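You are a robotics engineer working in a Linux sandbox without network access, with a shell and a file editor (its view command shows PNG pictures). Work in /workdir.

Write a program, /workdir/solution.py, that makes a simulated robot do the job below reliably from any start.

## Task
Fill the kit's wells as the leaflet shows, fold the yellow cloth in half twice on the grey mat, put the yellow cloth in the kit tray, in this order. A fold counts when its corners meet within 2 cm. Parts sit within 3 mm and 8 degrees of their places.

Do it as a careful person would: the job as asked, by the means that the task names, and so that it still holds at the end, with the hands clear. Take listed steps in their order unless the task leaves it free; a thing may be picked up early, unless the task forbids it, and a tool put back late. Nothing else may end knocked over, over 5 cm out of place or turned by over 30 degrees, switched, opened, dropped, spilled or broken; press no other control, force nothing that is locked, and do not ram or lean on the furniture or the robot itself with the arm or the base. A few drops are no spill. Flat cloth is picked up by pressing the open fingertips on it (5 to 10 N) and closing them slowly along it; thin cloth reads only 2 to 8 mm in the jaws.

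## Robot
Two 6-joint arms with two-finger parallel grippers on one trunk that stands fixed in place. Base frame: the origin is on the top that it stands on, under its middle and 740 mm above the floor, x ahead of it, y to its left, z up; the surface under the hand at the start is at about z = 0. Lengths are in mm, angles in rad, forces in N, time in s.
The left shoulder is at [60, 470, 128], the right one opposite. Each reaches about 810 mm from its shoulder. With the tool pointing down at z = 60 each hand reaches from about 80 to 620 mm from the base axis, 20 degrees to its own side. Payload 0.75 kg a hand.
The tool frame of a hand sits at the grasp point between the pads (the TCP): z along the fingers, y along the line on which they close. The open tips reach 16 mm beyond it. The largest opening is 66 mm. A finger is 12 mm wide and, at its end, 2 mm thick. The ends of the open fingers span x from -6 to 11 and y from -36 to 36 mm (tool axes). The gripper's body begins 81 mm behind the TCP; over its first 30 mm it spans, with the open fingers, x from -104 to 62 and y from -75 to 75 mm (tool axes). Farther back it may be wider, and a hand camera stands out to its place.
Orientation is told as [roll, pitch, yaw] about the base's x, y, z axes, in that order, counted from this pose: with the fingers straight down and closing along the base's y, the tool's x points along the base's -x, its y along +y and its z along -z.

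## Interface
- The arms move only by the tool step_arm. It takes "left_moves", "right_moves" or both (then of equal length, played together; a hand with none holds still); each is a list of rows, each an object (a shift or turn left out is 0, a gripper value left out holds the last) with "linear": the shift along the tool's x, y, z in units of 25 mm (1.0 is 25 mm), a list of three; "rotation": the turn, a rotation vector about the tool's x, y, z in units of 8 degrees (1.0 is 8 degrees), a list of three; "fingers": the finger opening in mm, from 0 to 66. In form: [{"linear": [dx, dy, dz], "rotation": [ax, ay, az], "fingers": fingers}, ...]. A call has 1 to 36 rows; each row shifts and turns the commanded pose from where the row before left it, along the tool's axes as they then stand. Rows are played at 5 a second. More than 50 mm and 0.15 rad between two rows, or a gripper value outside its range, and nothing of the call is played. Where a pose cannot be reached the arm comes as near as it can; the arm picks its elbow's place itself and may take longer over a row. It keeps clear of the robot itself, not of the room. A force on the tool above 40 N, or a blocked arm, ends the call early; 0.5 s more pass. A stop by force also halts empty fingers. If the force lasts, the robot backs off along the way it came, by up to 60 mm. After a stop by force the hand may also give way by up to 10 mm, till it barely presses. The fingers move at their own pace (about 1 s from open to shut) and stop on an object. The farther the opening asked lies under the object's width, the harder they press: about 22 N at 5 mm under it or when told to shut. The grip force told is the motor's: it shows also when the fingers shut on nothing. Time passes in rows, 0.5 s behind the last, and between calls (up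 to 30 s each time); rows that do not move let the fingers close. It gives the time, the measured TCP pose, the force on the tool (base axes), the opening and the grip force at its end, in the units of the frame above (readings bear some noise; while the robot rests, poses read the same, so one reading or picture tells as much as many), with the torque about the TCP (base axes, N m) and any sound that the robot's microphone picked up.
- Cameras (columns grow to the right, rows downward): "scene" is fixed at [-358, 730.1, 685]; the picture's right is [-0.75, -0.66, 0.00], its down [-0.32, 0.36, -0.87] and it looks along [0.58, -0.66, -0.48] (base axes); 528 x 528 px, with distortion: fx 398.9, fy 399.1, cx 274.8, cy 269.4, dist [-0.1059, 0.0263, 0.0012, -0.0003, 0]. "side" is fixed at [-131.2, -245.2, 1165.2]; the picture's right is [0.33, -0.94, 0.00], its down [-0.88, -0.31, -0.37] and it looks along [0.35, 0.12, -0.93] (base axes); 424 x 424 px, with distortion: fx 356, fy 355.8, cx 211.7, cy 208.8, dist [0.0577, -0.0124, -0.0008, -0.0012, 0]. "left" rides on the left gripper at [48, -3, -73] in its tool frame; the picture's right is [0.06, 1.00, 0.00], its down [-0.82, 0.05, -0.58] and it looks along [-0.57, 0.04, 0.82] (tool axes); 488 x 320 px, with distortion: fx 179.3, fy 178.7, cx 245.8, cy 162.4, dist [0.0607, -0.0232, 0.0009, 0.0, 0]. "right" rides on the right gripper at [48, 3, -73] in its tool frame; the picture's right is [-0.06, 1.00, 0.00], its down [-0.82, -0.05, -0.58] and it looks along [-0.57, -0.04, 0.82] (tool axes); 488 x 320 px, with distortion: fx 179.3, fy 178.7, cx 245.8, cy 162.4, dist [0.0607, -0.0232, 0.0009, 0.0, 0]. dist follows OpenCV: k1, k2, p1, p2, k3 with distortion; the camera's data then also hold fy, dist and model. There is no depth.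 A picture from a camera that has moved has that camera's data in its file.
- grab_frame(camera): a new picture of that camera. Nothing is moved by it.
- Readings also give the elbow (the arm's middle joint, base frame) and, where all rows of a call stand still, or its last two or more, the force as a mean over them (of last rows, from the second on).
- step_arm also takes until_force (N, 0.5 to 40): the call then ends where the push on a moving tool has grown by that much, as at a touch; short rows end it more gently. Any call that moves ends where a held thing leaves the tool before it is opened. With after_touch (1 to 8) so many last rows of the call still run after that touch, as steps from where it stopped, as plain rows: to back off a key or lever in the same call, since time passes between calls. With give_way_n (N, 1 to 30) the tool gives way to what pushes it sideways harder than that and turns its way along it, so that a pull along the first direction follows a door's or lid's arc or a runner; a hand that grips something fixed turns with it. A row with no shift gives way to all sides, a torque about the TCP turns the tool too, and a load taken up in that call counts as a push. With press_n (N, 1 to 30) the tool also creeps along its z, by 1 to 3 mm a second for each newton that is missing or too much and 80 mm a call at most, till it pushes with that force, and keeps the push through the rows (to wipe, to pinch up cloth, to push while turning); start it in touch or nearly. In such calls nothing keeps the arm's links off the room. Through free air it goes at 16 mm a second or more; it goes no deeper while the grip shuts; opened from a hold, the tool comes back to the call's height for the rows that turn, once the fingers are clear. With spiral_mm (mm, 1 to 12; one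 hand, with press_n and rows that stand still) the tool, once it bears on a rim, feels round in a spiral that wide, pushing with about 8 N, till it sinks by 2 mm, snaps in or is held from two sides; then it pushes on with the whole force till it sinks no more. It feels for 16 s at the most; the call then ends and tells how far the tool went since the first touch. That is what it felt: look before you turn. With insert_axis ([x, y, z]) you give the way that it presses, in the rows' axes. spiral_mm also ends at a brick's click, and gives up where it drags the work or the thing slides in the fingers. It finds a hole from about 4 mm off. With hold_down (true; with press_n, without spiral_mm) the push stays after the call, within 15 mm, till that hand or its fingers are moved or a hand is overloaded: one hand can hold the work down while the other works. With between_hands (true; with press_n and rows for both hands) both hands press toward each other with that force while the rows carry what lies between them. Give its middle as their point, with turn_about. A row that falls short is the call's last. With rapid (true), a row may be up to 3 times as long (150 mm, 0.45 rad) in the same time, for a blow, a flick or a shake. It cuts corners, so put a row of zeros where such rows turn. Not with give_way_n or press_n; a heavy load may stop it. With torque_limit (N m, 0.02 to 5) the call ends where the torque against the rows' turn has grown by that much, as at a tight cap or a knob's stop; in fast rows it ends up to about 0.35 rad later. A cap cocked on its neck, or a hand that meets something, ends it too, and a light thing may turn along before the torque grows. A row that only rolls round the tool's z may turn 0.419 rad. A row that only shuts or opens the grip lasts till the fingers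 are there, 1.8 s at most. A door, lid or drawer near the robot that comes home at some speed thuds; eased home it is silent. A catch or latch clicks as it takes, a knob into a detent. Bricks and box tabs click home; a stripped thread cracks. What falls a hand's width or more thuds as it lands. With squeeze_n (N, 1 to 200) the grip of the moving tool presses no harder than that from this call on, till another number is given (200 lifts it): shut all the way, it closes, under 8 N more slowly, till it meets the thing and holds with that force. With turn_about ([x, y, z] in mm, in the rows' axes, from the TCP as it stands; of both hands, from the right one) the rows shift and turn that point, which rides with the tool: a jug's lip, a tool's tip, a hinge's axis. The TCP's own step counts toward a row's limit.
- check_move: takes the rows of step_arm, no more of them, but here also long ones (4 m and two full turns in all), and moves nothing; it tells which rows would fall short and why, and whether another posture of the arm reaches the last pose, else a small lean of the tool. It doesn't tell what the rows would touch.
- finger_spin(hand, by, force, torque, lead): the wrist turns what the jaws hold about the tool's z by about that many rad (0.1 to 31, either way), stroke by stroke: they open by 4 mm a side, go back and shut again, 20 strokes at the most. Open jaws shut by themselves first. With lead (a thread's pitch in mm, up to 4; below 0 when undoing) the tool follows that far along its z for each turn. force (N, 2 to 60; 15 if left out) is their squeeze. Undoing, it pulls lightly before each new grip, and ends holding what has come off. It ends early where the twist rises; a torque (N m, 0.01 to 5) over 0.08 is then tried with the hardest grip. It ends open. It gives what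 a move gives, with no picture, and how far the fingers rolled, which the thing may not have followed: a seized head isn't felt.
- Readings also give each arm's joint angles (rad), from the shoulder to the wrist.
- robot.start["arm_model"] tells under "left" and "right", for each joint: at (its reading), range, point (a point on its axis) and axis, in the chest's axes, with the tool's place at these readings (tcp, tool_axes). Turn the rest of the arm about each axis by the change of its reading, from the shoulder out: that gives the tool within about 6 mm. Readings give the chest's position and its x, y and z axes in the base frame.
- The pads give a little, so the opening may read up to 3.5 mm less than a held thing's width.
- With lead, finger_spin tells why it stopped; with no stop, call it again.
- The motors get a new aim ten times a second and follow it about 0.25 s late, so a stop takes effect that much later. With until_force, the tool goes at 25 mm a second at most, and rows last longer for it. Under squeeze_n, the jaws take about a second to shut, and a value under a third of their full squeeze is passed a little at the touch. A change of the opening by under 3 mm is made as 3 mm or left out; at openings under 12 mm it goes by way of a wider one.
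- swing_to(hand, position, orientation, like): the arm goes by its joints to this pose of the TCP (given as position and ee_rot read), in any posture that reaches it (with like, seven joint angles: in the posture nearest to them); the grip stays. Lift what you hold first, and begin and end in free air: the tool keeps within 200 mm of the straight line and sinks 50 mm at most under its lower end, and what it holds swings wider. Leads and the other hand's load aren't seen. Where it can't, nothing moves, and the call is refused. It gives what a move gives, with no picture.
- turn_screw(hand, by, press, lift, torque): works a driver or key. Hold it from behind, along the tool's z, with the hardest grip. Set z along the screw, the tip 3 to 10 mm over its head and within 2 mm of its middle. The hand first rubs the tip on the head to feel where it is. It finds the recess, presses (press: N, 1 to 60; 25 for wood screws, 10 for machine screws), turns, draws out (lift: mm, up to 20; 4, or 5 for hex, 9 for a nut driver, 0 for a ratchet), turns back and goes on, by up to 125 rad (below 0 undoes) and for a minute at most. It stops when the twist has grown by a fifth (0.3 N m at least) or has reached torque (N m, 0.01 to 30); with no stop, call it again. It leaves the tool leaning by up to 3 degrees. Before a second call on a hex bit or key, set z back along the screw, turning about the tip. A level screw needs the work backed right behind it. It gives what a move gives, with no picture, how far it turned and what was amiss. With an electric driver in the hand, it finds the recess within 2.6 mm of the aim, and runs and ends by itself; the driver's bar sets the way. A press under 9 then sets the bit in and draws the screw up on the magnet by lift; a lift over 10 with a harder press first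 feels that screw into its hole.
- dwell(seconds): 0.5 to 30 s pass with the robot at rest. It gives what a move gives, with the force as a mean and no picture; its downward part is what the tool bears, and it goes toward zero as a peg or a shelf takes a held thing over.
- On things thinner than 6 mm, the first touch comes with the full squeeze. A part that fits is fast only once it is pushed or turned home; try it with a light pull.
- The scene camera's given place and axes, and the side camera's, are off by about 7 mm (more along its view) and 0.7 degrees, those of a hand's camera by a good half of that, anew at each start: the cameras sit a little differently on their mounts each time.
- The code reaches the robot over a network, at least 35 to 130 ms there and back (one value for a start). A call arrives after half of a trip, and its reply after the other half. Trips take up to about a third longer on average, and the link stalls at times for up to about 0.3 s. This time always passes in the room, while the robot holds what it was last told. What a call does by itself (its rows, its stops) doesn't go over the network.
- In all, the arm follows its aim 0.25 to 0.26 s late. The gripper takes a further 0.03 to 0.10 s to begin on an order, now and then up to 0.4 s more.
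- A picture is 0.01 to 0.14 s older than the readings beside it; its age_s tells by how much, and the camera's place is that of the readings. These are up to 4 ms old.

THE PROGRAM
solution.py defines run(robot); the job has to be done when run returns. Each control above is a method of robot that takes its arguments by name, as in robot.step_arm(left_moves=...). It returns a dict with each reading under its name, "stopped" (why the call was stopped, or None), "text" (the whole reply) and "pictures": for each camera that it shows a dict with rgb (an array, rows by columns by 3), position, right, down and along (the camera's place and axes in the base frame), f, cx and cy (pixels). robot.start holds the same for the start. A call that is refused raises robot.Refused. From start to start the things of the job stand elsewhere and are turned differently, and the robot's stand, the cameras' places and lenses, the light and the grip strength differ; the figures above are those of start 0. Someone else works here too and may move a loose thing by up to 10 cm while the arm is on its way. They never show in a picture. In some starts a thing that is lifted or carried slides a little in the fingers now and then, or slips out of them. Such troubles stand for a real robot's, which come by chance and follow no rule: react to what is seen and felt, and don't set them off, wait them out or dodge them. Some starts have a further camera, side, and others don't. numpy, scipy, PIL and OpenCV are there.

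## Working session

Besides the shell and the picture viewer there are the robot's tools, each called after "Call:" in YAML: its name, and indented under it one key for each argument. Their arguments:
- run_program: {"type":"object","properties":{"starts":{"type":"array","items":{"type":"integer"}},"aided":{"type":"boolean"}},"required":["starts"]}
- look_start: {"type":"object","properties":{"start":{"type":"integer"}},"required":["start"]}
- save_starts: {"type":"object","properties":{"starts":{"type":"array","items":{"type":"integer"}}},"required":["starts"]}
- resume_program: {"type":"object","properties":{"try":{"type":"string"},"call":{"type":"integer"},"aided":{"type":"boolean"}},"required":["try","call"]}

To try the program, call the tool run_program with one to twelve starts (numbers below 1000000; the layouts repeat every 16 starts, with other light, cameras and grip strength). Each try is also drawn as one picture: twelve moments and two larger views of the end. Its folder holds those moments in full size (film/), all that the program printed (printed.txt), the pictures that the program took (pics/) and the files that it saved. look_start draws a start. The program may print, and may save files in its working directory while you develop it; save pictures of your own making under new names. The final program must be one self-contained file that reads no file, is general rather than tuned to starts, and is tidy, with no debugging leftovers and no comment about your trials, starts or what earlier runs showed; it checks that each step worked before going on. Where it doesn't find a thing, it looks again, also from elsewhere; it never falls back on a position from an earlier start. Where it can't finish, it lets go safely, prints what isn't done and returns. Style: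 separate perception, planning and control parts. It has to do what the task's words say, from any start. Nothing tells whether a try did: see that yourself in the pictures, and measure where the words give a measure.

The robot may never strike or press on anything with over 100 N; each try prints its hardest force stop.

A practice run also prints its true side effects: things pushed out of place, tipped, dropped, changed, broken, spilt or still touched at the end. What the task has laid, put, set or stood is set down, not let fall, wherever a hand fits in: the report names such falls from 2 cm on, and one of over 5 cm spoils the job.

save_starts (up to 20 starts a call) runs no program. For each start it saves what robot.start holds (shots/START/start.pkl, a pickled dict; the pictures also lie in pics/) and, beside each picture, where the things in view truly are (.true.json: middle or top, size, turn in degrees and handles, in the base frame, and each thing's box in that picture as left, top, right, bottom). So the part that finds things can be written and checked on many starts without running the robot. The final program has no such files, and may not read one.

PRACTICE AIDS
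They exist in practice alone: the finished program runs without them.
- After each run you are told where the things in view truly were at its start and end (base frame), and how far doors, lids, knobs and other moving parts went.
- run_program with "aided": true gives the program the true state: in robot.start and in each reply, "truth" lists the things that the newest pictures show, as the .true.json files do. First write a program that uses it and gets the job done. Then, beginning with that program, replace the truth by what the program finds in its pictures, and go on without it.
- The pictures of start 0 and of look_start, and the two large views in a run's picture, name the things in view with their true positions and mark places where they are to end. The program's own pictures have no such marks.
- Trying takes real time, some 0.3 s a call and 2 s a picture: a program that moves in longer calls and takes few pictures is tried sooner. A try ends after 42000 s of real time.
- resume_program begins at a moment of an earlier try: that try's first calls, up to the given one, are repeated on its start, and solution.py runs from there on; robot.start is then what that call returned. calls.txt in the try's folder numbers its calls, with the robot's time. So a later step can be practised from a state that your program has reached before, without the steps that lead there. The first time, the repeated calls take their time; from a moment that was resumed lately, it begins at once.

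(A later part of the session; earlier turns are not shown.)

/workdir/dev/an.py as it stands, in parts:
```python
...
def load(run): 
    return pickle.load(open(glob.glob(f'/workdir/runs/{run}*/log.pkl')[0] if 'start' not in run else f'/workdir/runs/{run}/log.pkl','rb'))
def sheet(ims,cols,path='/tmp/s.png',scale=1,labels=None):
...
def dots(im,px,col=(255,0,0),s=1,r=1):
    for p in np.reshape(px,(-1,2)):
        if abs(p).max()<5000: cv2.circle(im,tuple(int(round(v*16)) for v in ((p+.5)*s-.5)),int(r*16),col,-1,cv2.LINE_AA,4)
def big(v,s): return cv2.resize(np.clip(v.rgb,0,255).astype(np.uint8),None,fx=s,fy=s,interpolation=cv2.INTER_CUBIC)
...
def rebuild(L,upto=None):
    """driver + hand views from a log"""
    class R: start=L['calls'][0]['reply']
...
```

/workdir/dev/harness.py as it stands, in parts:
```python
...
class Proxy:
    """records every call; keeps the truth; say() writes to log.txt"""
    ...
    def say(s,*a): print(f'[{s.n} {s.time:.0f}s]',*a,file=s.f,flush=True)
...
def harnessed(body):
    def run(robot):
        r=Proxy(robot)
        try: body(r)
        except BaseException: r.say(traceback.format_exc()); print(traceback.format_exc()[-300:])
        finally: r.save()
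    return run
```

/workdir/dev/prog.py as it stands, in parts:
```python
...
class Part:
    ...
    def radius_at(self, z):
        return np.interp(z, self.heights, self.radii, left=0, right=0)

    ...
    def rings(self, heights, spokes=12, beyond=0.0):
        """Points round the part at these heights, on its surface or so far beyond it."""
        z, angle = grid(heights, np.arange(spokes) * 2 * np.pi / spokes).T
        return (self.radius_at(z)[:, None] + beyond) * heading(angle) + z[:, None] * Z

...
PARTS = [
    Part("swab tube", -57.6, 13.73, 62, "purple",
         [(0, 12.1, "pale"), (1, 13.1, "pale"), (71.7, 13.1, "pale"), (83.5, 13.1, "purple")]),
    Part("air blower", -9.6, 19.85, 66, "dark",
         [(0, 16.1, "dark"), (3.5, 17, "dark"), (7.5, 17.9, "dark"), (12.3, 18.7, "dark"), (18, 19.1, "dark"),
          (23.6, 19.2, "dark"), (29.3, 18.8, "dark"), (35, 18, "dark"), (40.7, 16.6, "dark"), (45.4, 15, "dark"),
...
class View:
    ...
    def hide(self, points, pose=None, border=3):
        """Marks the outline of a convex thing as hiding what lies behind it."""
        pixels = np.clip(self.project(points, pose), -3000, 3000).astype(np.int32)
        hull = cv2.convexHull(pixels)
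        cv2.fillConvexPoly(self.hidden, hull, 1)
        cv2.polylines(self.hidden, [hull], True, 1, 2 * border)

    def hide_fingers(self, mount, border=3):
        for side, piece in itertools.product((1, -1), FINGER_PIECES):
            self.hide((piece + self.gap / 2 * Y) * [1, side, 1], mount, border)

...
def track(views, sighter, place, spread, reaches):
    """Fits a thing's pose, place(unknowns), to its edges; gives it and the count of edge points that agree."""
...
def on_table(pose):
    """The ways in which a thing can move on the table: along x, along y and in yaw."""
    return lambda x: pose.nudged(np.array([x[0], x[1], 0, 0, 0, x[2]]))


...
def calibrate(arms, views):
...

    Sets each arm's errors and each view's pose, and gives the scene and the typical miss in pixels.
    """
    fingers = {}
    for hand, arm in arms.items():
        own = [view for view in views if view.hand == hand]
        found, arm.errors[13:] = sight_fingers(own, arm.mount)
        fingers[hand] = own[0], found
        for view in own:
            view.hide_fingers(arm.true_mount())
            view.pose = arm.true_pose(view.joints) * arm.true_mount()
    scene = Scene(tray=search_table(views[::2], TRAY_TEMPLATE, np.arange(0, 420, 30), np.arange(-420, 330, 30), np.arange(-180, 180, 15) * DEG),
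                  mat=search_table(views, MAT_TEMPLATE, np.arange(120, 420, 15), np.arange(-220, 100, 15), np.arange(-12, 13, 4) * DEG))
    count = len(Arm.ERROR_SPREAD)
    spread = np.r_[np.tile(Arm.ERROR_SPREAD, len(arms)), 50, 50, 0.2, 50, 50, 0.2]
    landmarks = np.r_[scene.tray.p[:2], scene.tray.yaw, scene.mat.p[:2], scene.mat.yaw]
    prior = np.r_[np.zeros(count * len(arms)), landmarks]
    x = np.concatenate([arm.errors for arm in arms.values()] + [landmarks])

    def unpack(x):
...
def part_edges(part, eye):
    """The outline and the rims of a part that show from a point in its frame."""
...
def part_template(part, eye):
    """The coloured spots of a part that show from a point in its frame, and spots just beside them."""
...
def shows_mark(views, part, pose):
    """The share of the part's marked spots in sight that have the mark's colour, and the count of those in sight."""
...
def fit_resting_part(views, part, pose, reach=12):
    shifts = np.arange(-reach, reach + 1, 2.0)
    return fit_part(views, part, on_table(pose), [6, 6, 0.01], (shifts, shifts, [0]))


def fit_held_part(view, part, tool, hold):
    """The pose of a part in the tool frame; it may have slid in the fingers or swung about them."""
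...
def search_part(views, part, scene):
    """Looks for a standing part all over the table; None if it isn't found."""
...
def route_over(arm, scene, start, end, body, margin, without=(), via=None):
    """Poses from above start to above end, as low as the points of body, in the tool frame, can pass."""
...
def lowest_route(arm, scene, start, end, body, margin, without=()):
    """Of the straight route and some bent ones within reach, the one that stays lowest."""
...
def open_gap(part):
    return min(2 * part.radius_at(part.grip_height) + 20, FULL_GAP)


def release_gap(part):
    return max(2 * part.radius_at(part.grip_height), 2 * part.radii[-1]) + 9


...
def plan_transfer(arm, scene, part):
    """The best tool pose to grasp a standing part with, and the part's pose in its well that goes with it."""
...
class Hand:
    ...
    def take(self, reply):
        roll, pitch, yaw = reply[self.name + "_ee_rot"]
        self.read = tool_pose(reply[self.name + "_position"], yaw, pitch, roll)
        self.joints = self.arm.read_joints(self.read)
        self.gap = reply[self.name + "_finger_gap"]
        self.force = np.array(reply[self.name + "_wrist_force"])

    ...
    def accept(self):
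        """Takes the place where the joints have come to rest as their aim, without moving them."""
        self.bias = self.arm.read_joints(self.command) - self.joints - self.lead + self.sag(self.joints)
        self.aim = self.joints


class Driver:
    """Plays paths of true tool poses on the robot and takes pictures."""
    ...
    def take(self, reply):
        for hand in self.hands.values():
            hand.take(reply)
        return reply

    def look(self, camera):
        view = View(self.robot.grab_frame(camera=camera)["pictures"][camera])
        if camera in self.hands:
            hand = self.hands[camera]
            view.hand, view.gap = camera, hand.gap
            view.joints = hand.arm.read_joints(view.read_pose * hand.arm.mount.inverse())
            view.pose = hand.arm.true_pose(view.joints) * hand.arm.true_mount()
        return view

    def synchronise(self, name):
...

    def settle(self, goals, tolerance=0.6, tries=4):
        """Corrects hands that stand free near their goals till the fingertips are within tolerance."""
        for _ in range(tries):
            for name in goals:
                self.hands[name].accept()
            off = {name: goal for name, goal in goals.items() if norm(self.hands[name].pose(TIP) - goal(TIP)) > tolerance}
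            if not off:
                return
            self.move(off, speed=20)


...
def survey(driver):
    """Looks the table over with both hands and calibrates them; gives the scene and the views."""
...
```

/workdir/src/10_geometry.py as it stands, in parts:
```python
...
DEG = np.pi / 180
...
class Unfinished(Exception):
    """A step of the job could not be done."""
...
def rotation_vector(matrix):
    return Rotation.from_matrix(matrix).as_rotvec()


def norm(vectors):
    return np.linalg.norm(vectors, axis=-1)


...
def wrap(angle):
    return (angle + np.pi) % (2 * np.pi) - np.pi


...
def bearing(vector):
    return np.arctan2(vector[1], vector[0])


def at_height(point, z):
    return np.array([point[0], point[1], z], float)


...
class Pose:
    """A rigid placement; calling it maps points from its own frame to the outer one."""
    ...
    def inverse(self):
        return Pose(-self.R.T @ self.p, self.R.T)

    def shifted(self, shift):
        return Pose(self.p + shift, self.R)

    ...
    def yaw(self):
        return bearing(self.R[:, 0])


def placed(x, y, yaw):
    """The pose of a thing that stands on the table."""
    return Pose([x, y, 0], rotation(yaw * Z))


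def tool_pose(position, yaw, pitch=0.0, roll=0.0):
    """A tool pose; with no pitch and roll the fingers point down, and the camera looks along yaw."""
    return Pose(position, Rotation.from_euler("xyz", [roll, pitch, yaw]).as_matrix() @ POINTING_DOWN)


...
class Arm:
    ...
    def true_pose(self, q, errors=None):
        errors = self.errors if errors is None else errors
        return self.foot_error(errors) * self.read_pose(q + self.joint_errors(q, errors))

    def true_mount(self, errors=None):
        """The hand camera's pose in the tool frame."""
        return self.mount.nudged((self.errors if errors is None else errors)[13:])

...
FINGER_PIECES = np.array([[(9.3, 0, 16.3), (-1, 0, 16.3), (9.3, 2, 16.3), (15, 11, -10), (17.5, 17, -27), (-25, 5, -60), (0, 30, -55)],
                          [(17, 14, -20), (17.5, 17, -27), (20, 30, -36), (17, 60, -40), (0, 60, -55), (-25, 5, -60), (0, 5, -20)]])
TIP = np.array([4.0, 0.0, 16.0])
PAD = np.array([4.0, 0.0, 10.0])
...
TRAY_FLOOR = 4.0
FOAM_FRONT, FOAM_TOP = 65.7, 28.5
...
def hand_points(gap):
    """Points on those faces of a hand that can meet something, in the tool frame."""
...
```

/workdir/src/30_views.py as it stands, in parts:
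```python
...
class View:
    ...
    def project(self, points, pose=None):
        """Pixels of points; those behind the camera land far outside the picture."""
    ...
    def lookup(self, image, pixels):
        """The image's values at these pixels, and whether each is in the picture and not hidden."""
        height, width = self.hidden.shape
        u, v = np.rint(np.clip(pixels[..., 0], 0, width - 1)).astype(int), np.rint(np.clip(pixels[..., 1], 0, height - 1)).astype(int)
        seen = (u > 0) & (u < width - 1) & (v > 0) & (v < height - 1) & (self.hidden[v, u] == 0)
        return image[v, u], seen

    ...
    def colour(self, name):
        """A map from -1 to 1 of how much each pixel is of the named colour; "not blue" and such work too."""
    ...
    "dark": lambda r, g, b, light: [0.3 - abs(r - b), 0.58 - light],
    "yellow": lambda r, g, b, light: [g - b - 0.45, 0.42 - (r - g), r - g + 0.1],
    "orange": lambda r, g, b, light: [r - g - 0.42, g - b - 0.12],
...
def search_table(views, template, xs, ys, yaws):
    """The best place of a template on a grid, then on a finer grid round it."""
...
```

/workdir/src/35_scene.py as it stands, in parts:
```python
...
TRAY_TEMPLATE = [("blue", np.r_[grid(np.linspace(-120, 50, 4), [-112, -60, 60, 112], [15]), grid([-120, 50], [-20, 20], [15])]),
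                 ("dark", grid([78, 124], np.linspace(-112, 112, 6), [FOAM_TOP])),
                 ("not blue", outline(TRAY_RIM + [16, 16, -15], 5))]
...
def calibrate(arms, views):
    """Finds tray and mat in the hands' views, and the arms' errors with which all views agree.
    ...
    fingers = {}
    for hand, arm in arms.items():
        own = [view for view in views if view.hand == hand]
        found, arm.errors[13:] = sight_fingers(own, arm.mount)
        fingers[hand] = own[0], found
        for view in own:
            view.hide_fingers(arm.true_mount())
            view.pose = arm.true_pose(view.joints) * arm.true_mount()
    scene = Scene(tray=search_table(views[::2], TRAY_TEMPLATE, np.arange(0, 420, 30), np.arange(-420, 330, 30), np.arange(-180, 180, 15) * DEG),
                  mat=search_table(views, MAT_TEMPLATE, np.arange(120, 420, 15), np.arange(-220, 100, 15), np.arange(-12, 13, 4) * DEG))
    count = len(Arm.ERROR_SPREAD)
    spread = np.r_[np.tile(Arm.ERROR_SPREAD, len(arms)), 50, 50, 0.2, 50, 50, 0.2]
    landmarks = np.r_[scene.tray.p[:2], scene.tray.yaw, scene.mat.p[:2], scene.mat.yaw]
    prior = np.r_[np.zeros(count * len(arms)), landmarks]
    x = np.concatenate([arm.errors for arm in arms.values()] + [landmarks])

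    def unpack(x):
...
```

View /tmp/s.png

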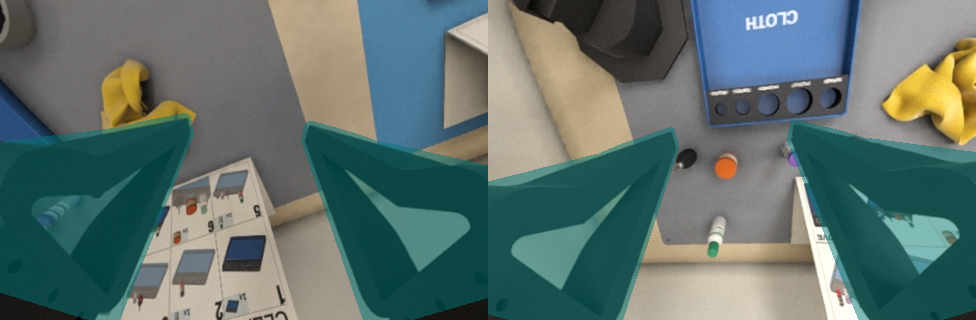

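```bash
cd /workdir && python3 - <<'E'
p='src/10_geometry.py'; s=open(p).read()
s=s.replace("(17, 60, -40), (0, 60, -55), (-25, 5, -60), (0, 5, -20)]","(17, 60, -40), (-20, 110, -58), (-25, 5, -60), (0, 5, -20)]")
open(p,'w').write(s)
p='src/60_control.py'; s=open(p).read()
s=s.replace("""            view.pose = hand.arm.true_pose(view.joints) * hand.arm.true_mount()
""","""            view.pose = hand.arm.true_pose(view.joints) * hand.arm.true_mount()
            view.hide_fingers(hand.arm.true_mount())
""")
a=s.index('    def settle(')
s=s[:a]+'''    def settle(self, goals, point=TIP, tolerance=0.6, tries=3):
        """Corrects hands that stand free near their goals till a point of the tool is within tolerance sideways."""
        for _ in range(tries):
            for name in goals:
                self.hands[name].accept()
            off = {name: goal for name, goal in goals.items()
                   if norm((self.hands[name].pose(point) - goal(point)) * [1, 1, 0.3]) > tolerance}
            if not off:
                return
            self.move(off, speed=20)

    def grip(self, gaps, **options):
        """Opens or shuts fingers where the hands stand."""
        self.take(self.robot.step_arm(**{name + "_moves": [{"fingers": float(gap)}] for name, gap in gaps.items()}, **options))
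'''
open(p,'w').write(s)
p='src/35_scene.py'; s=open(p).read()
s=s.replace("""        for view in own:
            view.hide_fingers(arm.true_mount())
""","""        for view in own:
            view.hidden[:] = 0
            view.hide_fingers(arm.true_mount())
""")
s+='''

def fit_tray(view, tray):
    """The tray's pose as a close view shows it, or None if it isn't about where it was."""
    pose, agreeing = track([view], sight_tray, on_table(tray), [3, 3, 0.01], (6, 3, 2))
    return pose if agreeing >= 25 else None
'''
open(p,'w').write(s)
E
cat > src/82_kit.py <<'E'


# ======================================================================================
# The job: filling the wells
# ======================================================================================

class Kit:
    """Puts the parts into their wells with the right hand."""

    def __init__(self, driver, scene):
        self.driver, self.scene = driver, scene
        self.hand = driver.hands["right"]

    def move(self, route, gap=None, **options):
        return self.driver.move({"right": route}, gaps=None if gap is None else {"right": gap}, **options)

    def travel(self, goal, gap):
        """Brings the empty hand over all things to the goal, or as near above it as there is room."""
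        body = np.r_[hand_points(gap), hand_points(self.hand.gap)]
        route = route_over(self.hand.arm, self.scene, self.hand.goal, goal, body, 14)
        if route[0].p[2] > self.hand.goal.p[2] + 3:
            self.move(route[0], speed=120)
        self.move(route[1:], gap)

    def fill(self, part):
        for _ in range(6):
            grasp, seat = plan_transfer(self.hand.arm, self.scene, part)
            hold = self.pick(part, grasp)
            if hold and self.insert(part, hold, self.scene.tray.inverse() * seat):
                return
            self.find_again(part)
        raise Unfinished(f"the {part.name} is not in its well")

    def find_again(self, part):
        raise Unfinished("lost " + part.name)

    def aim_at(self, part, grasp):
        """Looks at the part, and gives the grasp moved to where it stands; None if it is gone."""
        pose = fit_resting_part([self.driver.look("right")], part, self.scene.parts[part])
        if pose is None:
            return None
        shift, self.scene.parts[part] = pose.p - self.scene.parts[part].p, pose
        LOG("aim", part.name, shift)
        return grasp.shifted(shift)

    def pick(self, part, grasp):
        """Grasps a standing part; gives its pose in the tool frame, or None."""
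        self.travel(grasp.shifted((part.height - part.grip_height + 20) * Z), open_gap(part))
        grasp = self.aim_at(part, grasp)
        if grasp is None:
            return None
        self.driver.settle({"right": grasp.shifted((self.hand.goal.p[2] - grasp.p[2]) * Z)}, tolerance=2)
        if self.move(grasp, speed=70):
            return None
        grasp = self.aim_at(part, grasp)
        if grasp is None:
            return None
        self.driver.settle({"right": grasp}, tolerance=0.9)
        hold = self.hand.pose.inverse() * Pose(self.scene.parts[part].p, grasp.R @ tool_pose([0, 0, 0], 0, -np.arcsin(grasp.R[:, 0] @ Z)).R.T)
        self.driver.grip({"right": 0})
        LOG("gripped", self.hand.gap, hold(part.grip_height * Z))
        if not self.holds(part):
            self.driver.grip({"right": open_gap(part)})
            return None
        return hold.shifted(-hold(part.grip_height * Z)[1] * Y)

    def holds(self, part):
        return self.hand.gap > 2 * part.radius_at(part.grip_height) - 9

    def insert(self, part, hold, seat):
        """Carries the held part to its seat, given in the tray's frame, and lets go there; tells if it is in."""
        driver, scene, hand = self.driver, self.scene, self.hand
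        above = seat.shifted((FOAM_TOP + 7 - TRAY_FLOOR) * Z)
        body = np.r_[hand_points(hand.gap), hold(part.rings(np.linspace(0, part.height, 6)))]
        route = lowest_route(hand.arm, scene, hand.goal.shifted(8 * Z), scene.tray * above * hold.inverse(), body, 9, [part])
        self.move(route[0], speed=60)
        self.move(route[1:], speed=130)
        for attempt in range(5):
            if not self.holds(part):
                return False
            hold = self.line_up(part, hold, above)
            if hold is None:
                return False
            self.move((scene.tray * seat * hold.inverse()).shifted(-6 * Z), speed=22, until_force=5)
            foot = (scene.tray * seat).inverse()((hand.pose * hold).p)
            LOG("down", foot, hand.force)
            if foot[2] < 4:
                break
            self.move(scene.tray * above * hold.inverse(), speed=40)
        else:
            raise Unfinished("jam")
        driver.grip({"right": release_gap(part)})
        scene.parts[part] = scene.tray * seat
        self.move(hand.goal.shifted((part.height - part.grip_height + 22) * Z), speed=100)
        return True

    def line_up(self, part, hold, above):
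        """Measures the held part and the tray, and sets the part's foot over its well; gives how it is held."""
        for _ in range(3):
            view = self.driver.look("right")
            seen = fit_held_part(view, part, self.hand.pose, hold)
            if seen is None:
                return None
            LOG("held", seen.p - hold.p, rotation_vector(seen.R @ hold.R.T) / DEG)
            hold = seen
            for other, pose in {**self.scene.parts, part: self.hand.pose * hold}.items():
                view.hide(pose(other.rings(other.heights)))
            tray = fit_tray(view, self.scene.tray)
            LOG("tray", tray and tray.p - self.scene.tray.p)
            self.scene.tray = tray or self.scene.tray
            goal = self.scene.tray * above * hold.inverse()
            far = norm(goal.p - self.hand.pose.p) > 6
            if far:
                self.move(goal, speed=50)
            self.driver.settle({"right": goal}, hold.p, 0.5, 4)
            LOG("lined", self.hand.pose(hold.p) - goal(hold.p))
            if not far:
                break
        return hold
E
cat > src/05_log.py <<'E'
E
rm src/05_log.py
cat > dev/build.py <<'E'
import glob
open('/workdir/dev/prog.py','w').write(''.join(open(f).read() for f in sorted(glob.glob('/workdir/src/*.py')))+'\n\ndef LOG(*a): pass\n')
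E
python3 - <<'E'
p='/workdir/dev/harness.py'; s=open(p).read()
s=s.replace("        r=Proxy(robot)\n","        r=Proxy(robot); P.LOG=r.say; P.ROBOT=r\n")
open(p,'w').write(s)
E
python3 dev/build.py
cat > solution.py <<'E'
import sys; sys.path.insert(0,'/workdir/dev')
from harness import *
from prog import *
def body(r):
    d=Driver(r)
    scene,views,miss=survey(d)
    r.say('miss',round(miss,2),'tray',scene.tray.p,round(scene.tray.yaw/DEG,2),'leaflet',scene.leaflet.p,round(scene.leaflet.yaw/DEG,1))
    r.keep['arms']=d.arms; r.keep['scene']=scene
    tc=r.truth['kit tray']['centre']; off=scene.tray*placed(tc[0],tc[1],0).inverse()
    for part in PARTS:
        p=search_part(views,part,scene); c=off(at_height(r.truth[part.name]['centre'],0))
        r.say(part.name,p and p.p-c); scene.parts[part]=p or Pose(c)
    d.move({'left':tool_pose([280,300,200],-60*DEG)})
    k=Kit(d,scene)
    for part in PARTS: k.fill(part)
    k.move(tool_pose([230,-330,200],60*DEG)); d.look('right')
run=harnessed(body)
E
python3 - <<'E'
import sys; sys.path.insert(0,'/workdir/dev')
from prog import *
for p in (-.3,0,.2):
    g=tool_pose([0,0,0],.7,p); print(np.round(g.R @ tool_pose([0, 0, 0], 0, -np.arcsin(g.R[:, 0] @ Z)).R.T,2), g.R[2,0])
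E
```

```text
[[ 0.63 -0.64 -0.43]
 [ 0.53  0.76 -0.36]
 [ 0.56 -0.    0.83]] -0.29552020666133955
[[ 0.76 -0.64  0.  ]
 [ 0.64  0.76  0.  ]
 [ 0.    0.    1.  ]] 0.0
[[ 0.7  -0.64  0.3 ]
 [ 0.59  0.76  0.25]
 [-0.39  0.    0.92]] 0.19866933079506122
```

```bash
cd /workdir && python3 - <<'E'
p='src/82_kit.py'; s=open(p).read()
s=s.replace("Pose(self.scene.parts[part].p, grasp.R @ tool_pose([0, 0, 0], 0, -np.arcsin(grasp.R[:, 0] @ Z)).R.T)","placed(*self.scene.parts[part].p[:2], grasp.facing)")
open(p,'w').write(s)
p='src/10_geometry.py'; s=open(p).read()
s=s.replace('''        return bearing(self.R[:, 0])
''','''        return bearing(self.R[:, 0])

    @property
    def facing(self):
        """The yaw of a tool pose: the way that the hand's camera looks."""
        return wrap(bearing(self.R[:, 1]) - np.pi / 2)
''')
open(p,'w').write(s)
E
python3 dev/build.py
cat > /tmp/a.py <<'E'
import sys,time; sys.path.insert(0,'/workdir/dev')
from an import *
L=load('008_start2'); d,views=rebuild(L); scene=L['keep']['scene']; v=L['keep']['views'][0][2]
part=PARTS[0]; tool=v.pose*d.arms['right'].mount.inverse()
print(fit_held_part(v,part,tool,(tool_pose(62*Z,0)*Pose(-PAD)).inverse()))
print(fit_tray(L['keep']['views'][1][2],scene.tray).p)
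E
python3 /tmp/a.py
```

```text
None
[ 120.5 -217.3    0. ]
```

Call:
run_program:
  starts: [2,6,8,13]
  aided: true

```text
start 2: the program ran to its end; ended at 60 s after 52 calls; force stops 0; side effects: kit blower is still touched; picture: runs/009_start2/film.png
truly, at the start (base frame, mm): swab tube middle [318.0, -190.0, 42.0], turned 9.0 degrees; air blower middle [322.0, -406.0, 49.0], turned 173.0 degrees; dust brush middle [314.0, -60.0, 35.0], turned -148.0 degrees; spray bottle middle [508.0, -360.0, 51.0], turned 13.0 degrees; putty jar middle [343.0, -321.0, 23.0], turned -48.0 degrees; yellow cloth middle [225.0, 87.0, 22.0], its own corners [[141.0, 137.0, 5.0], [207.0, 84.0, 1.0], [187.0, 32.0, 9.0], [271.0, 189.0, 1.0]], 26% lying open; grey mat top [272.0, -70.0, 0.0], turned -90.0 degrees; kit tray top [93.0, -220.0, 4.0], turned -90.0 degrees; scrap tray middle [237.0, 685.0, 12.0], turned -90.0 degrees; kit tray middle [125.0, -220.0, 15.0], turned -90.0 degrees; leaflet middle [436.0, 860.0, 133.0], turned -90.0 degrees
truly, at the end (base frame, mm): swab tube middle [225.0, -278.0, 46.0], turned 9.0 degrees; air blower middle [227.0, -231.0, 80.0], turned -142.0 degrees; dust brush middle [314.0, -60.0, 35.0], turned -148.0 degrees; spray bottle middle [508.0, -360.0, 51.0], turned 13.0 degrees; putty jar middle [343.0, -321.0, 23.0], turned -48.0 degrees; yellow cloth middle [225.0, 87.0, 22.0], its own corners [[141.0, 137.0, 5.0], [207.0, 84.0, 1.0], [187.0, 32.0, 9.0], [271.0, 189.0, 1.0]], 26% lying open; grey mat top [272.0, -70.0, 0.0], turned -90.0 degrees; kit tray top [93.0, -220.0, 4.0], turned -90.0 degrees; kit tray middle [125.0, -220.0, 15.0], turned -90.0 degrees; leaflet middle [494.0, 34.0, 133.0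], turned -93.0 degrees; scrap tray middle [237.0, 685.0, 12.0], turned -90.0 degrees
or part in PARTS: k.fill(part)
                       ~~~~~~^^^^^^
  File "/workdir/dev/prog.py", line 1121, in fill
    self.find_again(part)
    ~~~~~~~~~~~~~~~^^^^^^
  File "/workdir/dev/prog.py", line 1125, in find_again
    raise Unfinished("lost " + part.name)
prog.Unfinished: lost air blower

start 6: the program ran to its end; ended at 33 s after 28 calls; force stops 0; side effects: none; picture: runs/009_start6/film.png
truly, at the start (base frame, mm): swab tube middle [247.0, -26.0, 42.0], turned 55.0 degrees; air blower middle [333.0, -232.0, 49.0], turned -8.0 degrees; dust brush middle [361.0, -5.0, 35.0], turned 151.0 degrees; spray bottle middle [268.0, -422.0, 51.0], turned -173.0 degrees; putty jar middle [376.0, -393.0, 23.0], turned -88.0 degrees; yellow cloth middle [208.0, 52.0, 21.0], its own corners [[151.0, 126.0, 6.0], [201.0, 50.0, 1.0], [159.0, 36.0, 39.0], [279.0, 141.0, 1.0]], 26% lying open; grey mat top [272.0, -70.0, 0.0], turned -90.0 degrees; kit tray top [93.0, -220.0, 4.0], turned -90.0 degrees; scrap tray middle [237.0, 685.0, 12.0], turned -90.0 degrees; kit tray middle [125.0, -220.0, 15.0], turned -90.0 degrees; leaflet middle [526.0, -70.0, 133.0], turned -90.0 degrees; leaflet middle [436.0, 860.0, 133.0], turned -90.0 degrees; parts board middle [107.0, 700.0, 7.0], turned -90.0 degrees
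truly, at the end (base frame, mm): swab tube middle [247.0, -26.0, 42.0], turned 55.0 degrees; air blower middle [333.0, -232.0, 49.0], turned -8.0 degrees; dust brush middle [361.0, -5.0, 35.0], turned 151.0 degrees; spray bottle middle [268.0, -422.0, 51.0], turned -173.0 degrees; putty jar middle [376.0, -393.0, 23.0], turned -88.0 degrees; yellow cloth middle [208.0, 52.0, 21.0], its own corners [[151.0, 126.0, 6.0], [201.0, 50.0, 1.0], [159.0, 36.0, 39.0], [279.0, 141.0, 1.0]], 26% lying open; grey mat top [272.0, -70.0, 0.0], turned -90.0 degrees; kit tray top [93.0, -220.0, 4.0], turned -90.0 degrees; kit tray middle [125.0, -220.0, 15.0], turned -90.0 degrees; leaflet middle [526.0, -70.0, 133.0], turned -90.0 degrees; scrap tray middle [237.0, 685.0, 12.0], turned -90.0 degrees
grasp, seat = plan_transfer(self.hand.arm, self.scene, part)
                  ~~~~~~~~~~~~~^^^^^^^^^^^^^^^^^^^^^^^^^^^^^^^^^
  File "/workdir/dev/prog.py", line 912, in plan_transfer
    raise Unfinished(f"the hand can't get at the {part.name}")
prog.Unfinished: the hand can't get at the swab tube

start 8: the program ran to its end; ended at 67 s after 51 calls; force stops 0; side effects: none; picture: runs/009_start8/film.png
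truly, at the start (base frame, mm): swab tube middle [286.0, -36.0, 42.0], turned 13.0 degrees; air blower middle [366.0, -389.0, 49.0], turned -4.0 degrees; dust brush middle [224.0, -36.0, 35.0], turned 114.0 degrees; spray bottle middle [278.0, -337.0, 51.0], turned 105.0 degrees; putty jar middle [311.0, -190.0, 23.0], turned 74.0 degrees; yellow cloth middle [176.0, 66.0, 20.0], its own corners [[96.0, 117.0, 1.0], [166.0, 70.0, 1.0], [130.0, 17.0, 16.0], [233.0, 173.0, 1.0]], 26% lying open; grey mat top [222.0, -70.0, 0.0], turned -90.0 degrees; kit tray top [43.0, -220.0, 4.0], turned -90.0 degrees; leaflet middle [476.0, -70.0, 133.0], turned -90.0 degrees; scrap tray middle [187.0, 685.0, 12.0], turned -90.0 degrees; kit tray middle [75.0, -220.0, 15.0], turned -90.0 degrees; leaflet middle [386.0, 860.0, 133.0], turned -90.0 degrees
truly, at the end (base frame, mm): swab tube middle [-60.0, -379.0, 42.0], turned -158.0 degrees; air blower middle [366.0, -389.0, 49.0], turned -4.0 degrees; dust brush middle [224.0, -36.0, 35.0], turned 114.0 degrees; spray bottle middle [278.0, -337.0, 51.0], turned 105.0 degrees; putty jar middle [311.0, -190.0, 23.0], turned 74.0 degrees; yellow cloth middle [176.0, 66.0, 20.0], its own corners [[96.0, 117.0, 1.0], [166.0, 70.0, 1.0], [130.0, 17.0, 16.0], [233.0, 173.0, 1.0]], 26% lying open; grey mat top [222.0, -70.0, 0.0], turned -90.0 degrees; kit tray top [43.0, -220.0, 4.0], turned -90.0 degrees; kit tray middle [75.0, -220.0, 15.0], turned -90.0 degrees; leaflet middle [476.0, -70.0, 133.0], turned -90.0 degrees; scrap tray middle [187.0, 685.0, 12.0], turned -90.0 degrees
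rasp, seat = plan_transfer(self.hand.arm, self.scene, part)
                  ~~~~~~~~~~~~~^^^^^^^^^^^^^^^^^^^^^^^^^^^^^^^^^
  File "/workdir/dev/prog.py", line 912, in plan_transfer
    raise Unfinished(f"the hand can't get at the {part.name}")
prog.Unfinished: the hand can't get at the air blower

start 13: the program ran to its end; ended at 62 s after 52 calls; force stops 0; side effects: kit blower is still touched; picture: runs/009_start13/film.png
truly, at the start (base frame, mm): swab tube middle [338.0, 3.0, 42.0], turned 64.0 degrees; air blower middle [360.0, -377.0, 49.0], turned -96.0 degrees; dust brush middle [259.0, -16.0, 35.0], turned 178.0 degrees; spray bottle middle [315.0, -234.0, 51.0], turned -35.0 degrees; putty jar middle [324.0, -312.0, 23.0], turned 71.0 degrees; yellow cloth middle [169.0, 60.0, 20.0], its own corners [[102.0, 128.0, 1.0], [162.0, 65.0, 1.0], [119.0, 28.0, 29.0], [228.0, 160.0, 1.0]], 26% lying open; grey mat top [272.0, -70.0, 0.0], turned -90.0 degrees; kit tray top [93.0, -220.0, 4.0], turned -90.0 degrees; leaflet middle [507.0, -87.0, 133.0], turned -94.0 degrees; kit tray middle [125.0, -220.0, 15.0], turned -90.0 degrees
truly, at the end (base frame, mm): swab tube middle [224.0, -279.0, 46.0], turned 51.0 degrees; air blower middle [225.0, -231.0, 81.0], turned -79.0 degrees; dust brush middle [259.0, -16.0, 35.0], turned 178.0 degrees; spray bottle middle [315.0, -234.0, 51.0], turned -35.0 degrees; putty jar middle [324.0, -312.0, 23.0], turned 71.0 degrees; yellow cloth middle [169.0, 60.0, 20.0], its own corners [[102.0, 128.0, 1.0], [162.0, 65.0, 1.0], [119.0, 28.0, 29.0], [228.0, 160.0, 1.0]], 26% lying open; grey mat top [272.0, -70.0, 0.0], turned -90.0 degrees; kit tray top [93.0, -220.0, 4.0], turned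 -90.0 degrees; kit tray middle [125.0, -220.0, 15.0], turned -90.0 degrees; leaflet middle [507.0, -87.0, 133.0], turned -94.0 degrees; scrap tray middle [237.0, 685.0, 12.0], turned -90.0 degrees
or part in PARTS: k.fill(part)
                       ~~~~~~^^^^^^
  File "/workdir/dev/prog.py", line 1121, in fill
    self.find_again(part)
    ~~~~~~~~~~~~~~~^^^^^^
  File "/workdir/dev/prog.py", line 1125, in find_again
    raise Unfinished("lost " + part.name)
prog.Unfinished: lost air blower
```

```bash
cd /workdir; for s in 2 6 8 13; do echo == $s; grep -v '^ \|Traceback' runs/009_start$s/log.txt | cut -c1-200; done
```

```text
== 2
[27 23s] miss 0.19 tray [ 123.2 -220.5    0. ] -0.9 leaflet [497.  28.   0.] -3.1
[27 23s] swab tube [-0.3 -0.1  0. ]
[27 23s] air blower [-0.9 -1.1  0. ]
[27 23s] dust brush [-0.2 -0.7  0. ]
[27 23s] spray bottle [-0.2 -1.   0. ]
[27 23s] putty jar [-0.3 -0.9  0. ]
[30 35s] aim swab tube [-0.3 -0.4  0. ]
[32 37s] aim swab tube [-0.1 -0.1  0. ]
[34 39s] gripped 24.4 [ 4.3  0.  10.1]
[37 42s] held [-0.3  0.6 -0.7] [-0.7  0.1  0. ]
[37 42s] tray [-0.3 -0.2  0. ]
[40 44s] lined [ 0.2  0.4 -0.4]
[41 47s] down [0.3 0.1 0.4] [-0.1 -0.3 -0.6]
[45 52s] aim air blower [0.5 0.7 0. ]
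[47 53s] aim air blower [ 0.2 -0.2  0. ]
[49 56s] gripped 11.0 [3.6 0.6 9.9]
prog.Unfinished: lost air blower

[52 60s] real 170
== 6
[27 24s] miss 0.2 tray [  69.3 -414.7    0. ] -91.38 leaflet [534.  -77.3   0. ] -0.8
[27 24s] swab tube [ -6.3 512.2   0. ]
[27 24s] air blower [284.3 385.8   0. ]
[27 24s] dust brush [ 90.1 646.6   0. ]
[27 24s] spray bottle None
[27 24s] putty jar [486.  264.5   0. ]
prog.Unfinished: the hand can't get at the swab tube

[28 33s] real 89
== 8
[27 25s] miss 0.27 tray [   0.9 -288.9    0. ] -89.26 leaflet [476. -76.   0.] 0.0
[27 25s] swab tube [ 99.2 460.8   0. ]
[27 25s] air blower [530.3 190.7   0. ]
[27 25s] dust brush [ 38.9 398.2   0. ]
[27 25s] spray bottle [391.3 155.2   0. ]
[27 25s] putty jar [277.7 333.1   0. ]
[30 39s] aim swab tube [ 0.2 -2.2  0. ]
[32 41s] aim swab tube [-0.3  1.   0. ]
[35 44s] gripped 24.6 [ 3.3 -0.2  9.4]
[38 52s] held [ 3.5  1.1 -4.4] [ 0.5 12.6 -0. ]
[38 52s] tray None
[43 57s] lined [-1.7 -2.1  0.2]
[44 57s] held [-2.5 -0.9  0.4] [1.2 2.  0. ]
[44 57s] tray None
[48 61s] lined [0.  0.3 0.3]
[49 64s] down [1.3 0.5 1.1] [-0.7  1.2  0.6]
prog.Unfinished: the hand can't get at the air blower

[51 66s] real 184
== 13
[27 24s] miss 0.17 tray [ 131.6 -217.8    0. ] 0.14 leaflet [512. -86.   0.] -3.7
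[27 24s] swab tube [-0.7 -0.6  0. ]
[27 24s] air blower [ 0.6 -0.7  0. ]
[27 24s] dust brush [-0.4 -0.9  0. ]
[27 24s] spray bottle [-0.5 -0.4  0. ]
[27 24s] putty jar [0.1 0.1 0. ]
[30 36s] aim swab tube [-0.1 -0.2  0. ]
[32 38s] aim swab tube [ 0.2 -0.3  0. ]
[33 39s] gripped 24.5 [ 4.8 -0.2 10. ]
[36 43s] held [-0.7  0.4  1.1] [-0.3 -0.2  0. ]
[36 43s] tray [-0.2 -0.1  0. ]
[39 46s] lined [ 0.  -0.1 -1.3]
[40 48s] down [-0.2  0.3  0.5] [-0.5 -0.4 -2.6]
[44 53s] aim air blower [0.1 0.3 0. ]
[47 56s] aim air blower [0.2 0.8 0. ]
[49 58s] gripped 11.2 [ 3.8 -0.1  8.8]
prog.Unfinished: lost air blower

[52 62s] real 174
```

```bash
cd /workdir && cat > /tmp/a.py <<'E'
import sys,time; sys.path.insert(0,'/workdir/dev')
from an import *
ims=[]
pal=dict(dark=(0,0,0),yellow=(255,255,0),blue=(0,100,255),wood=(150,120,80),white=(255,255,255))
for run in ('009_start6','009_start8'):
    L=load(run); d,views=rebuild(L,28)
    for v in [views[1],views[8]]:
        im=np.full(v.rgb.shape,128,np.uint8)
        for k,c in pal.items(): im[v.colour(k)>0]=c
        ims+=[v.rgb,im]
for run in ('009_start2','009_start13'):
    L=load(run); d,views=rebuild(L)
    ims+=[views[-1].rgb,views[-4].rgb]
sheet(ims,4,scale=.8)
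E
python3 /tmp/a.py
```

```text
(no output)
```

View /tmp/s.png

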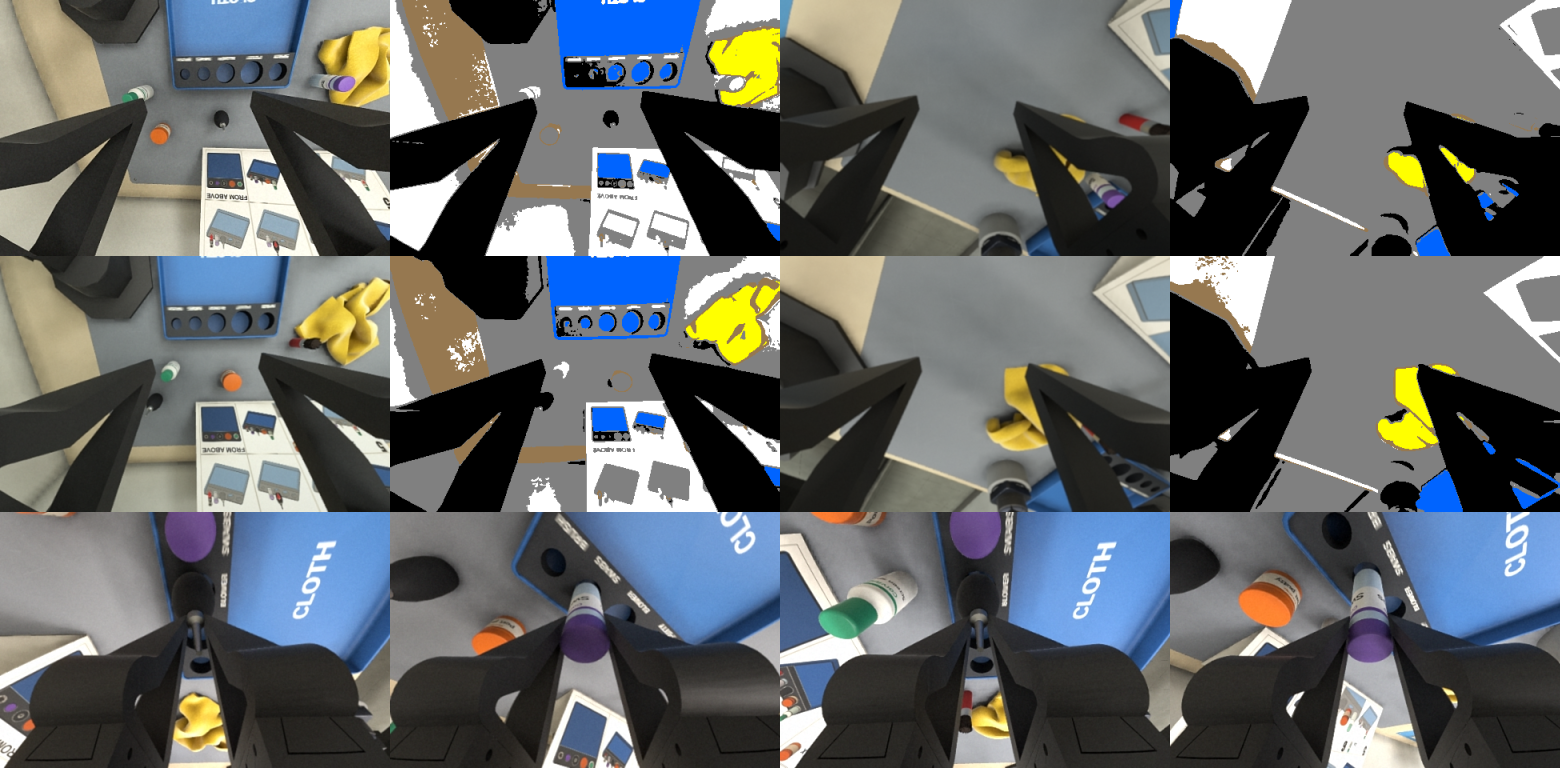

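```bash
cd /workdir && python3 - <<'E'
p='src/35_scene.py'; s=open(p).read()
s=s.replace("search_table(views[::2], TRAY_TEMPLATE","search_table(views, TRAY_TEMPLATE")
open(p,'w').write(s)
p='src/30_views.py'; s=open(p).read()
s=s.replace('''    "yellow": lambda''','''    "black": lambda r, g, b, light: [0.3 - abs(r - b), 0.3 * (0.45 - light)],
    "yellow": lambda''')
open(p,'w').write(s)
p='src/20_parts.py'; s=open(p).read()
s=s.replace('"dark"','"black"')
open(p,'w').write(s)
E
python3 dev/build.py; cat > /tmp/a.py <<'E'
import sys,time; sys.path.insert(0,'/workdir/dev')
from an import *
ims=[]
for run in ('009_start6','009_start8','009_start2','009_start13'):
    L=load(run); d,views=rebuild(L,28); t=time.time()
    scene,miss=calibrate(d.arms,views); print(run,round(time.time()-t),round(miss,2),scene.tray.p,round(scene.tray.yaw/DEG,1))
    T=L['calls'][0]['truth']; tc=T['kit tray']['centre']; off=scene.tray*placed(tc[0],tc[1],0).inverse()
    for part in PARTS:
        p=search_part(views,part,scene); print('  ',p and (p.p-off(at_height(T[part.name]['centre'],0)))[:2],p and round(shows_mark(views,part,p)[0],2),end='')
    print()
    if run[-1] in '23':
        _,allv=rebuild(L); a=d.arms['right']
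        for v,part in ((allv[-1],PARTS[1]),(allv[-4],PARTS[0])):
            tool=a.true_pose(v.joints); v.pose=tool*a.true_mount(); v.hide_fingers(a.true_mount())
            hold=(tool_pose(part.grip_height*Z,0)*Pose(-PAD)).inverse()
            h=fit_held_part(v,part,tool,hold); print(h and (h.p-hold.p,rotation_vector(h.R@hold.R.T)/DEG))
            h=h or hold; cam=(tool*h).inverse()*v.pose; im=big(v,2); m=cv2.resize(v.hidden,None,fx=2,fy=2)>0; im[m]=im[m]//2+[0,60,60]
            dots(im,v.project(part_edges(part,cam.p).points,cam),(0,255,0),2); ims.append(im[:460])
sheet(ims,2,scale=.8)
E
python3 /tmp/a.py
```

```text
009_start6 5 0.21 [ 124.2 -220.5    0. ] 0.5
   [-0.6 -0.7] 0.85   [-0.3 -1. ] 0.94   [-0.4 -0. ] 0.95   [-1.  -1.1] 0.75   [-0.2 -0.8] 0.82
009_start8 5 0.21 [  73.9 -220.3    0. ] 0.1
   [-0.3 -0.2] 0.91   [ 0.3 -1. ] 0.86   [ 0.1 -1. ] 0.77   [ 0.  -0.4] 0.75   [-0.2 -0.4] 0.84
009_start2 5 0.19 [ 123.2 -220.5    0. ] -0.9
   [-0.3 -0.1] 0.93   [-0.9 -1.1] 0.83   [-0.2 -0.7] 0.95   [-0.2 -1. ] 0.76   [-0.3 -0.9] 0.79
None
(array([-0.1,  0.6, -0.5]), array([-0.6, -0. , -0. ]))
009_start13 5 0.17 [ 131.7 -218.     0. ] 0.1
   [-0.7 -0.5] 0.92   [-0.  -0.3] 0.73   [-0.4 -0.9] 0.95   [-0.5 -0.3] 0.85   [0.1 0.2] 0.5
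(array([23. , -1.6, -3.7]), array([ 0.5, 15.2,  0. ]))
(array([-3.7,  0.5,  3.6]), array([-0.3,  0.4, -0. ]))
```

View /tmp/s.png

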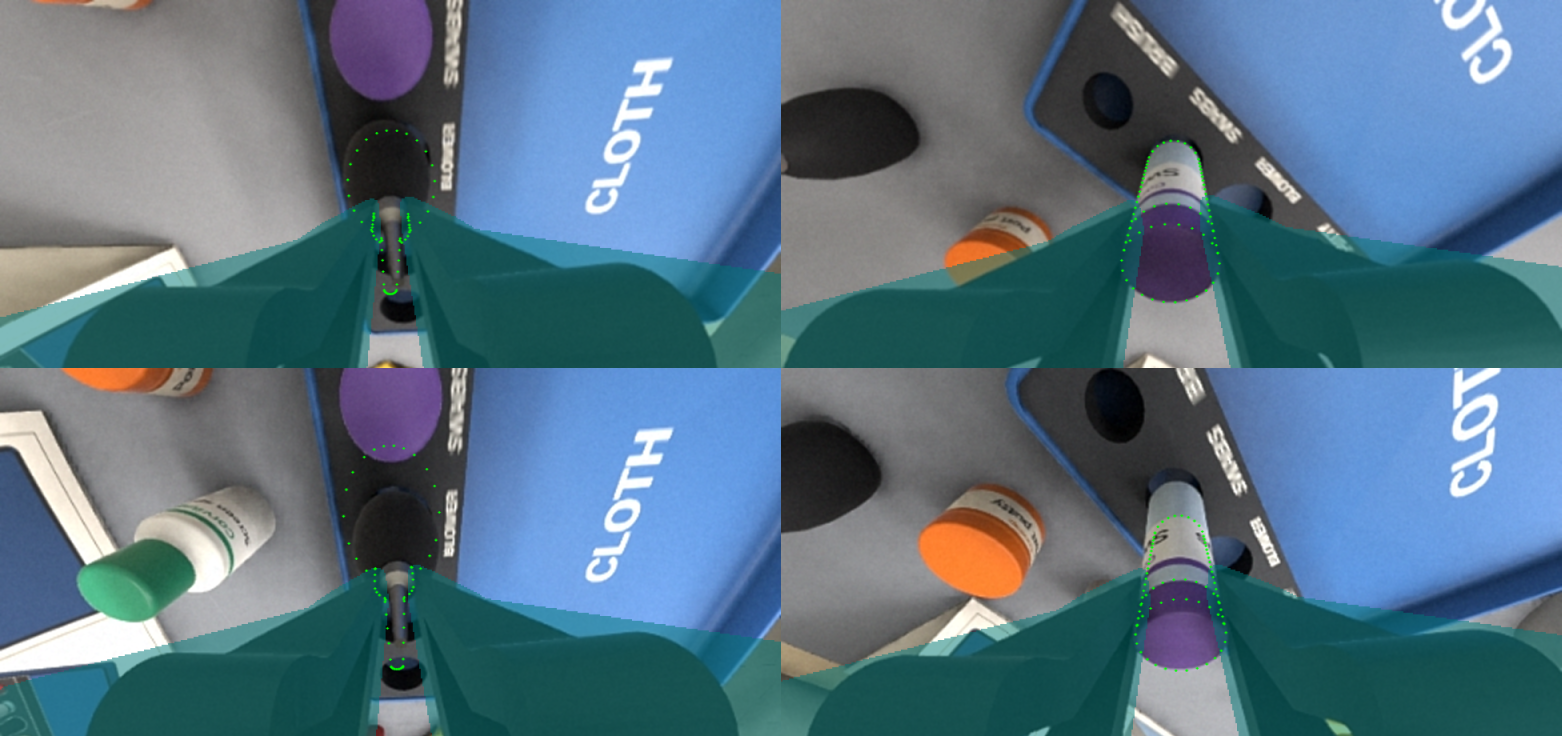

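```bash
cd /workdir && cat > /tmp/a.py <<'E'
import sys,time; sys.path.insert(0,'/workdir/dev')
from an import *
np.set_printoptions(precision=2)
D={}
for run in ('009_start6','009_start8','009_start2','009_start13'):
    L=load(run); d,views=rebuild(L,28); scene,miss=calibrate(d.arms,views)
    T=L['calls'][0]['truth']; tc=T['kit tray']['centre']; off=scene.tray*placed(tc[0],tc[1],0).inverse()
    for part in PARTS[4:]:
        pose=Pose(off(at_height(T[part.name]['centre'],0)))
        for k,v in enumerate(views):
            pts=dict(part_template(part,pose.inverse()(v.pose.p)))[part.mark]
            c,seen=v.lookup(cv2.GaussianBlur(v.balanced,(0,0),.7),v.project(pose(pts)))
            if seen.sum()>5:
                A=c[seen]; l=A.mean(1,keepdims=True); r,g,b=(A/(l+.1)).T
                if ((r-g>.42)&(g-b>.12)).mean()<.7: print(run,k,seen.sum(),round(norm(v.pose.p-pose.p)),np.percentile(r-g,[20,50,80]),np.percentile(g-b,[20,50,80]),np.median(l).round(2))
E
python3 /tmp/a.py
```

```text
009_start2 10 21 632 [0.32 0.65 0.76] [-0.43  0.31  0.38] 0.83
009_start2 11 8 379 [0.26 0.46 0.78] [0.17 0.22 0.44] 0.77
009_start2 12 24 509 [0.35 0.59 0.79] [-0.16  0.22  0.42] 0.91
009_start13 6 24 673 [-0.2   0.03  0.18] [0.07 0.12 0.33] 0.95
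009_start13 10 24 620 [-0.08  0.02  0.43] [0.09 0.13 0.25] 0.96
009_start13 12 24 498 [-0.21  0.03  0.11] [0.07 0.1  0.3 ] 1.22
009_start13 14 24 532 [0.13 0.61 0.84] [0.09 0.36 0.47] 1.0
```

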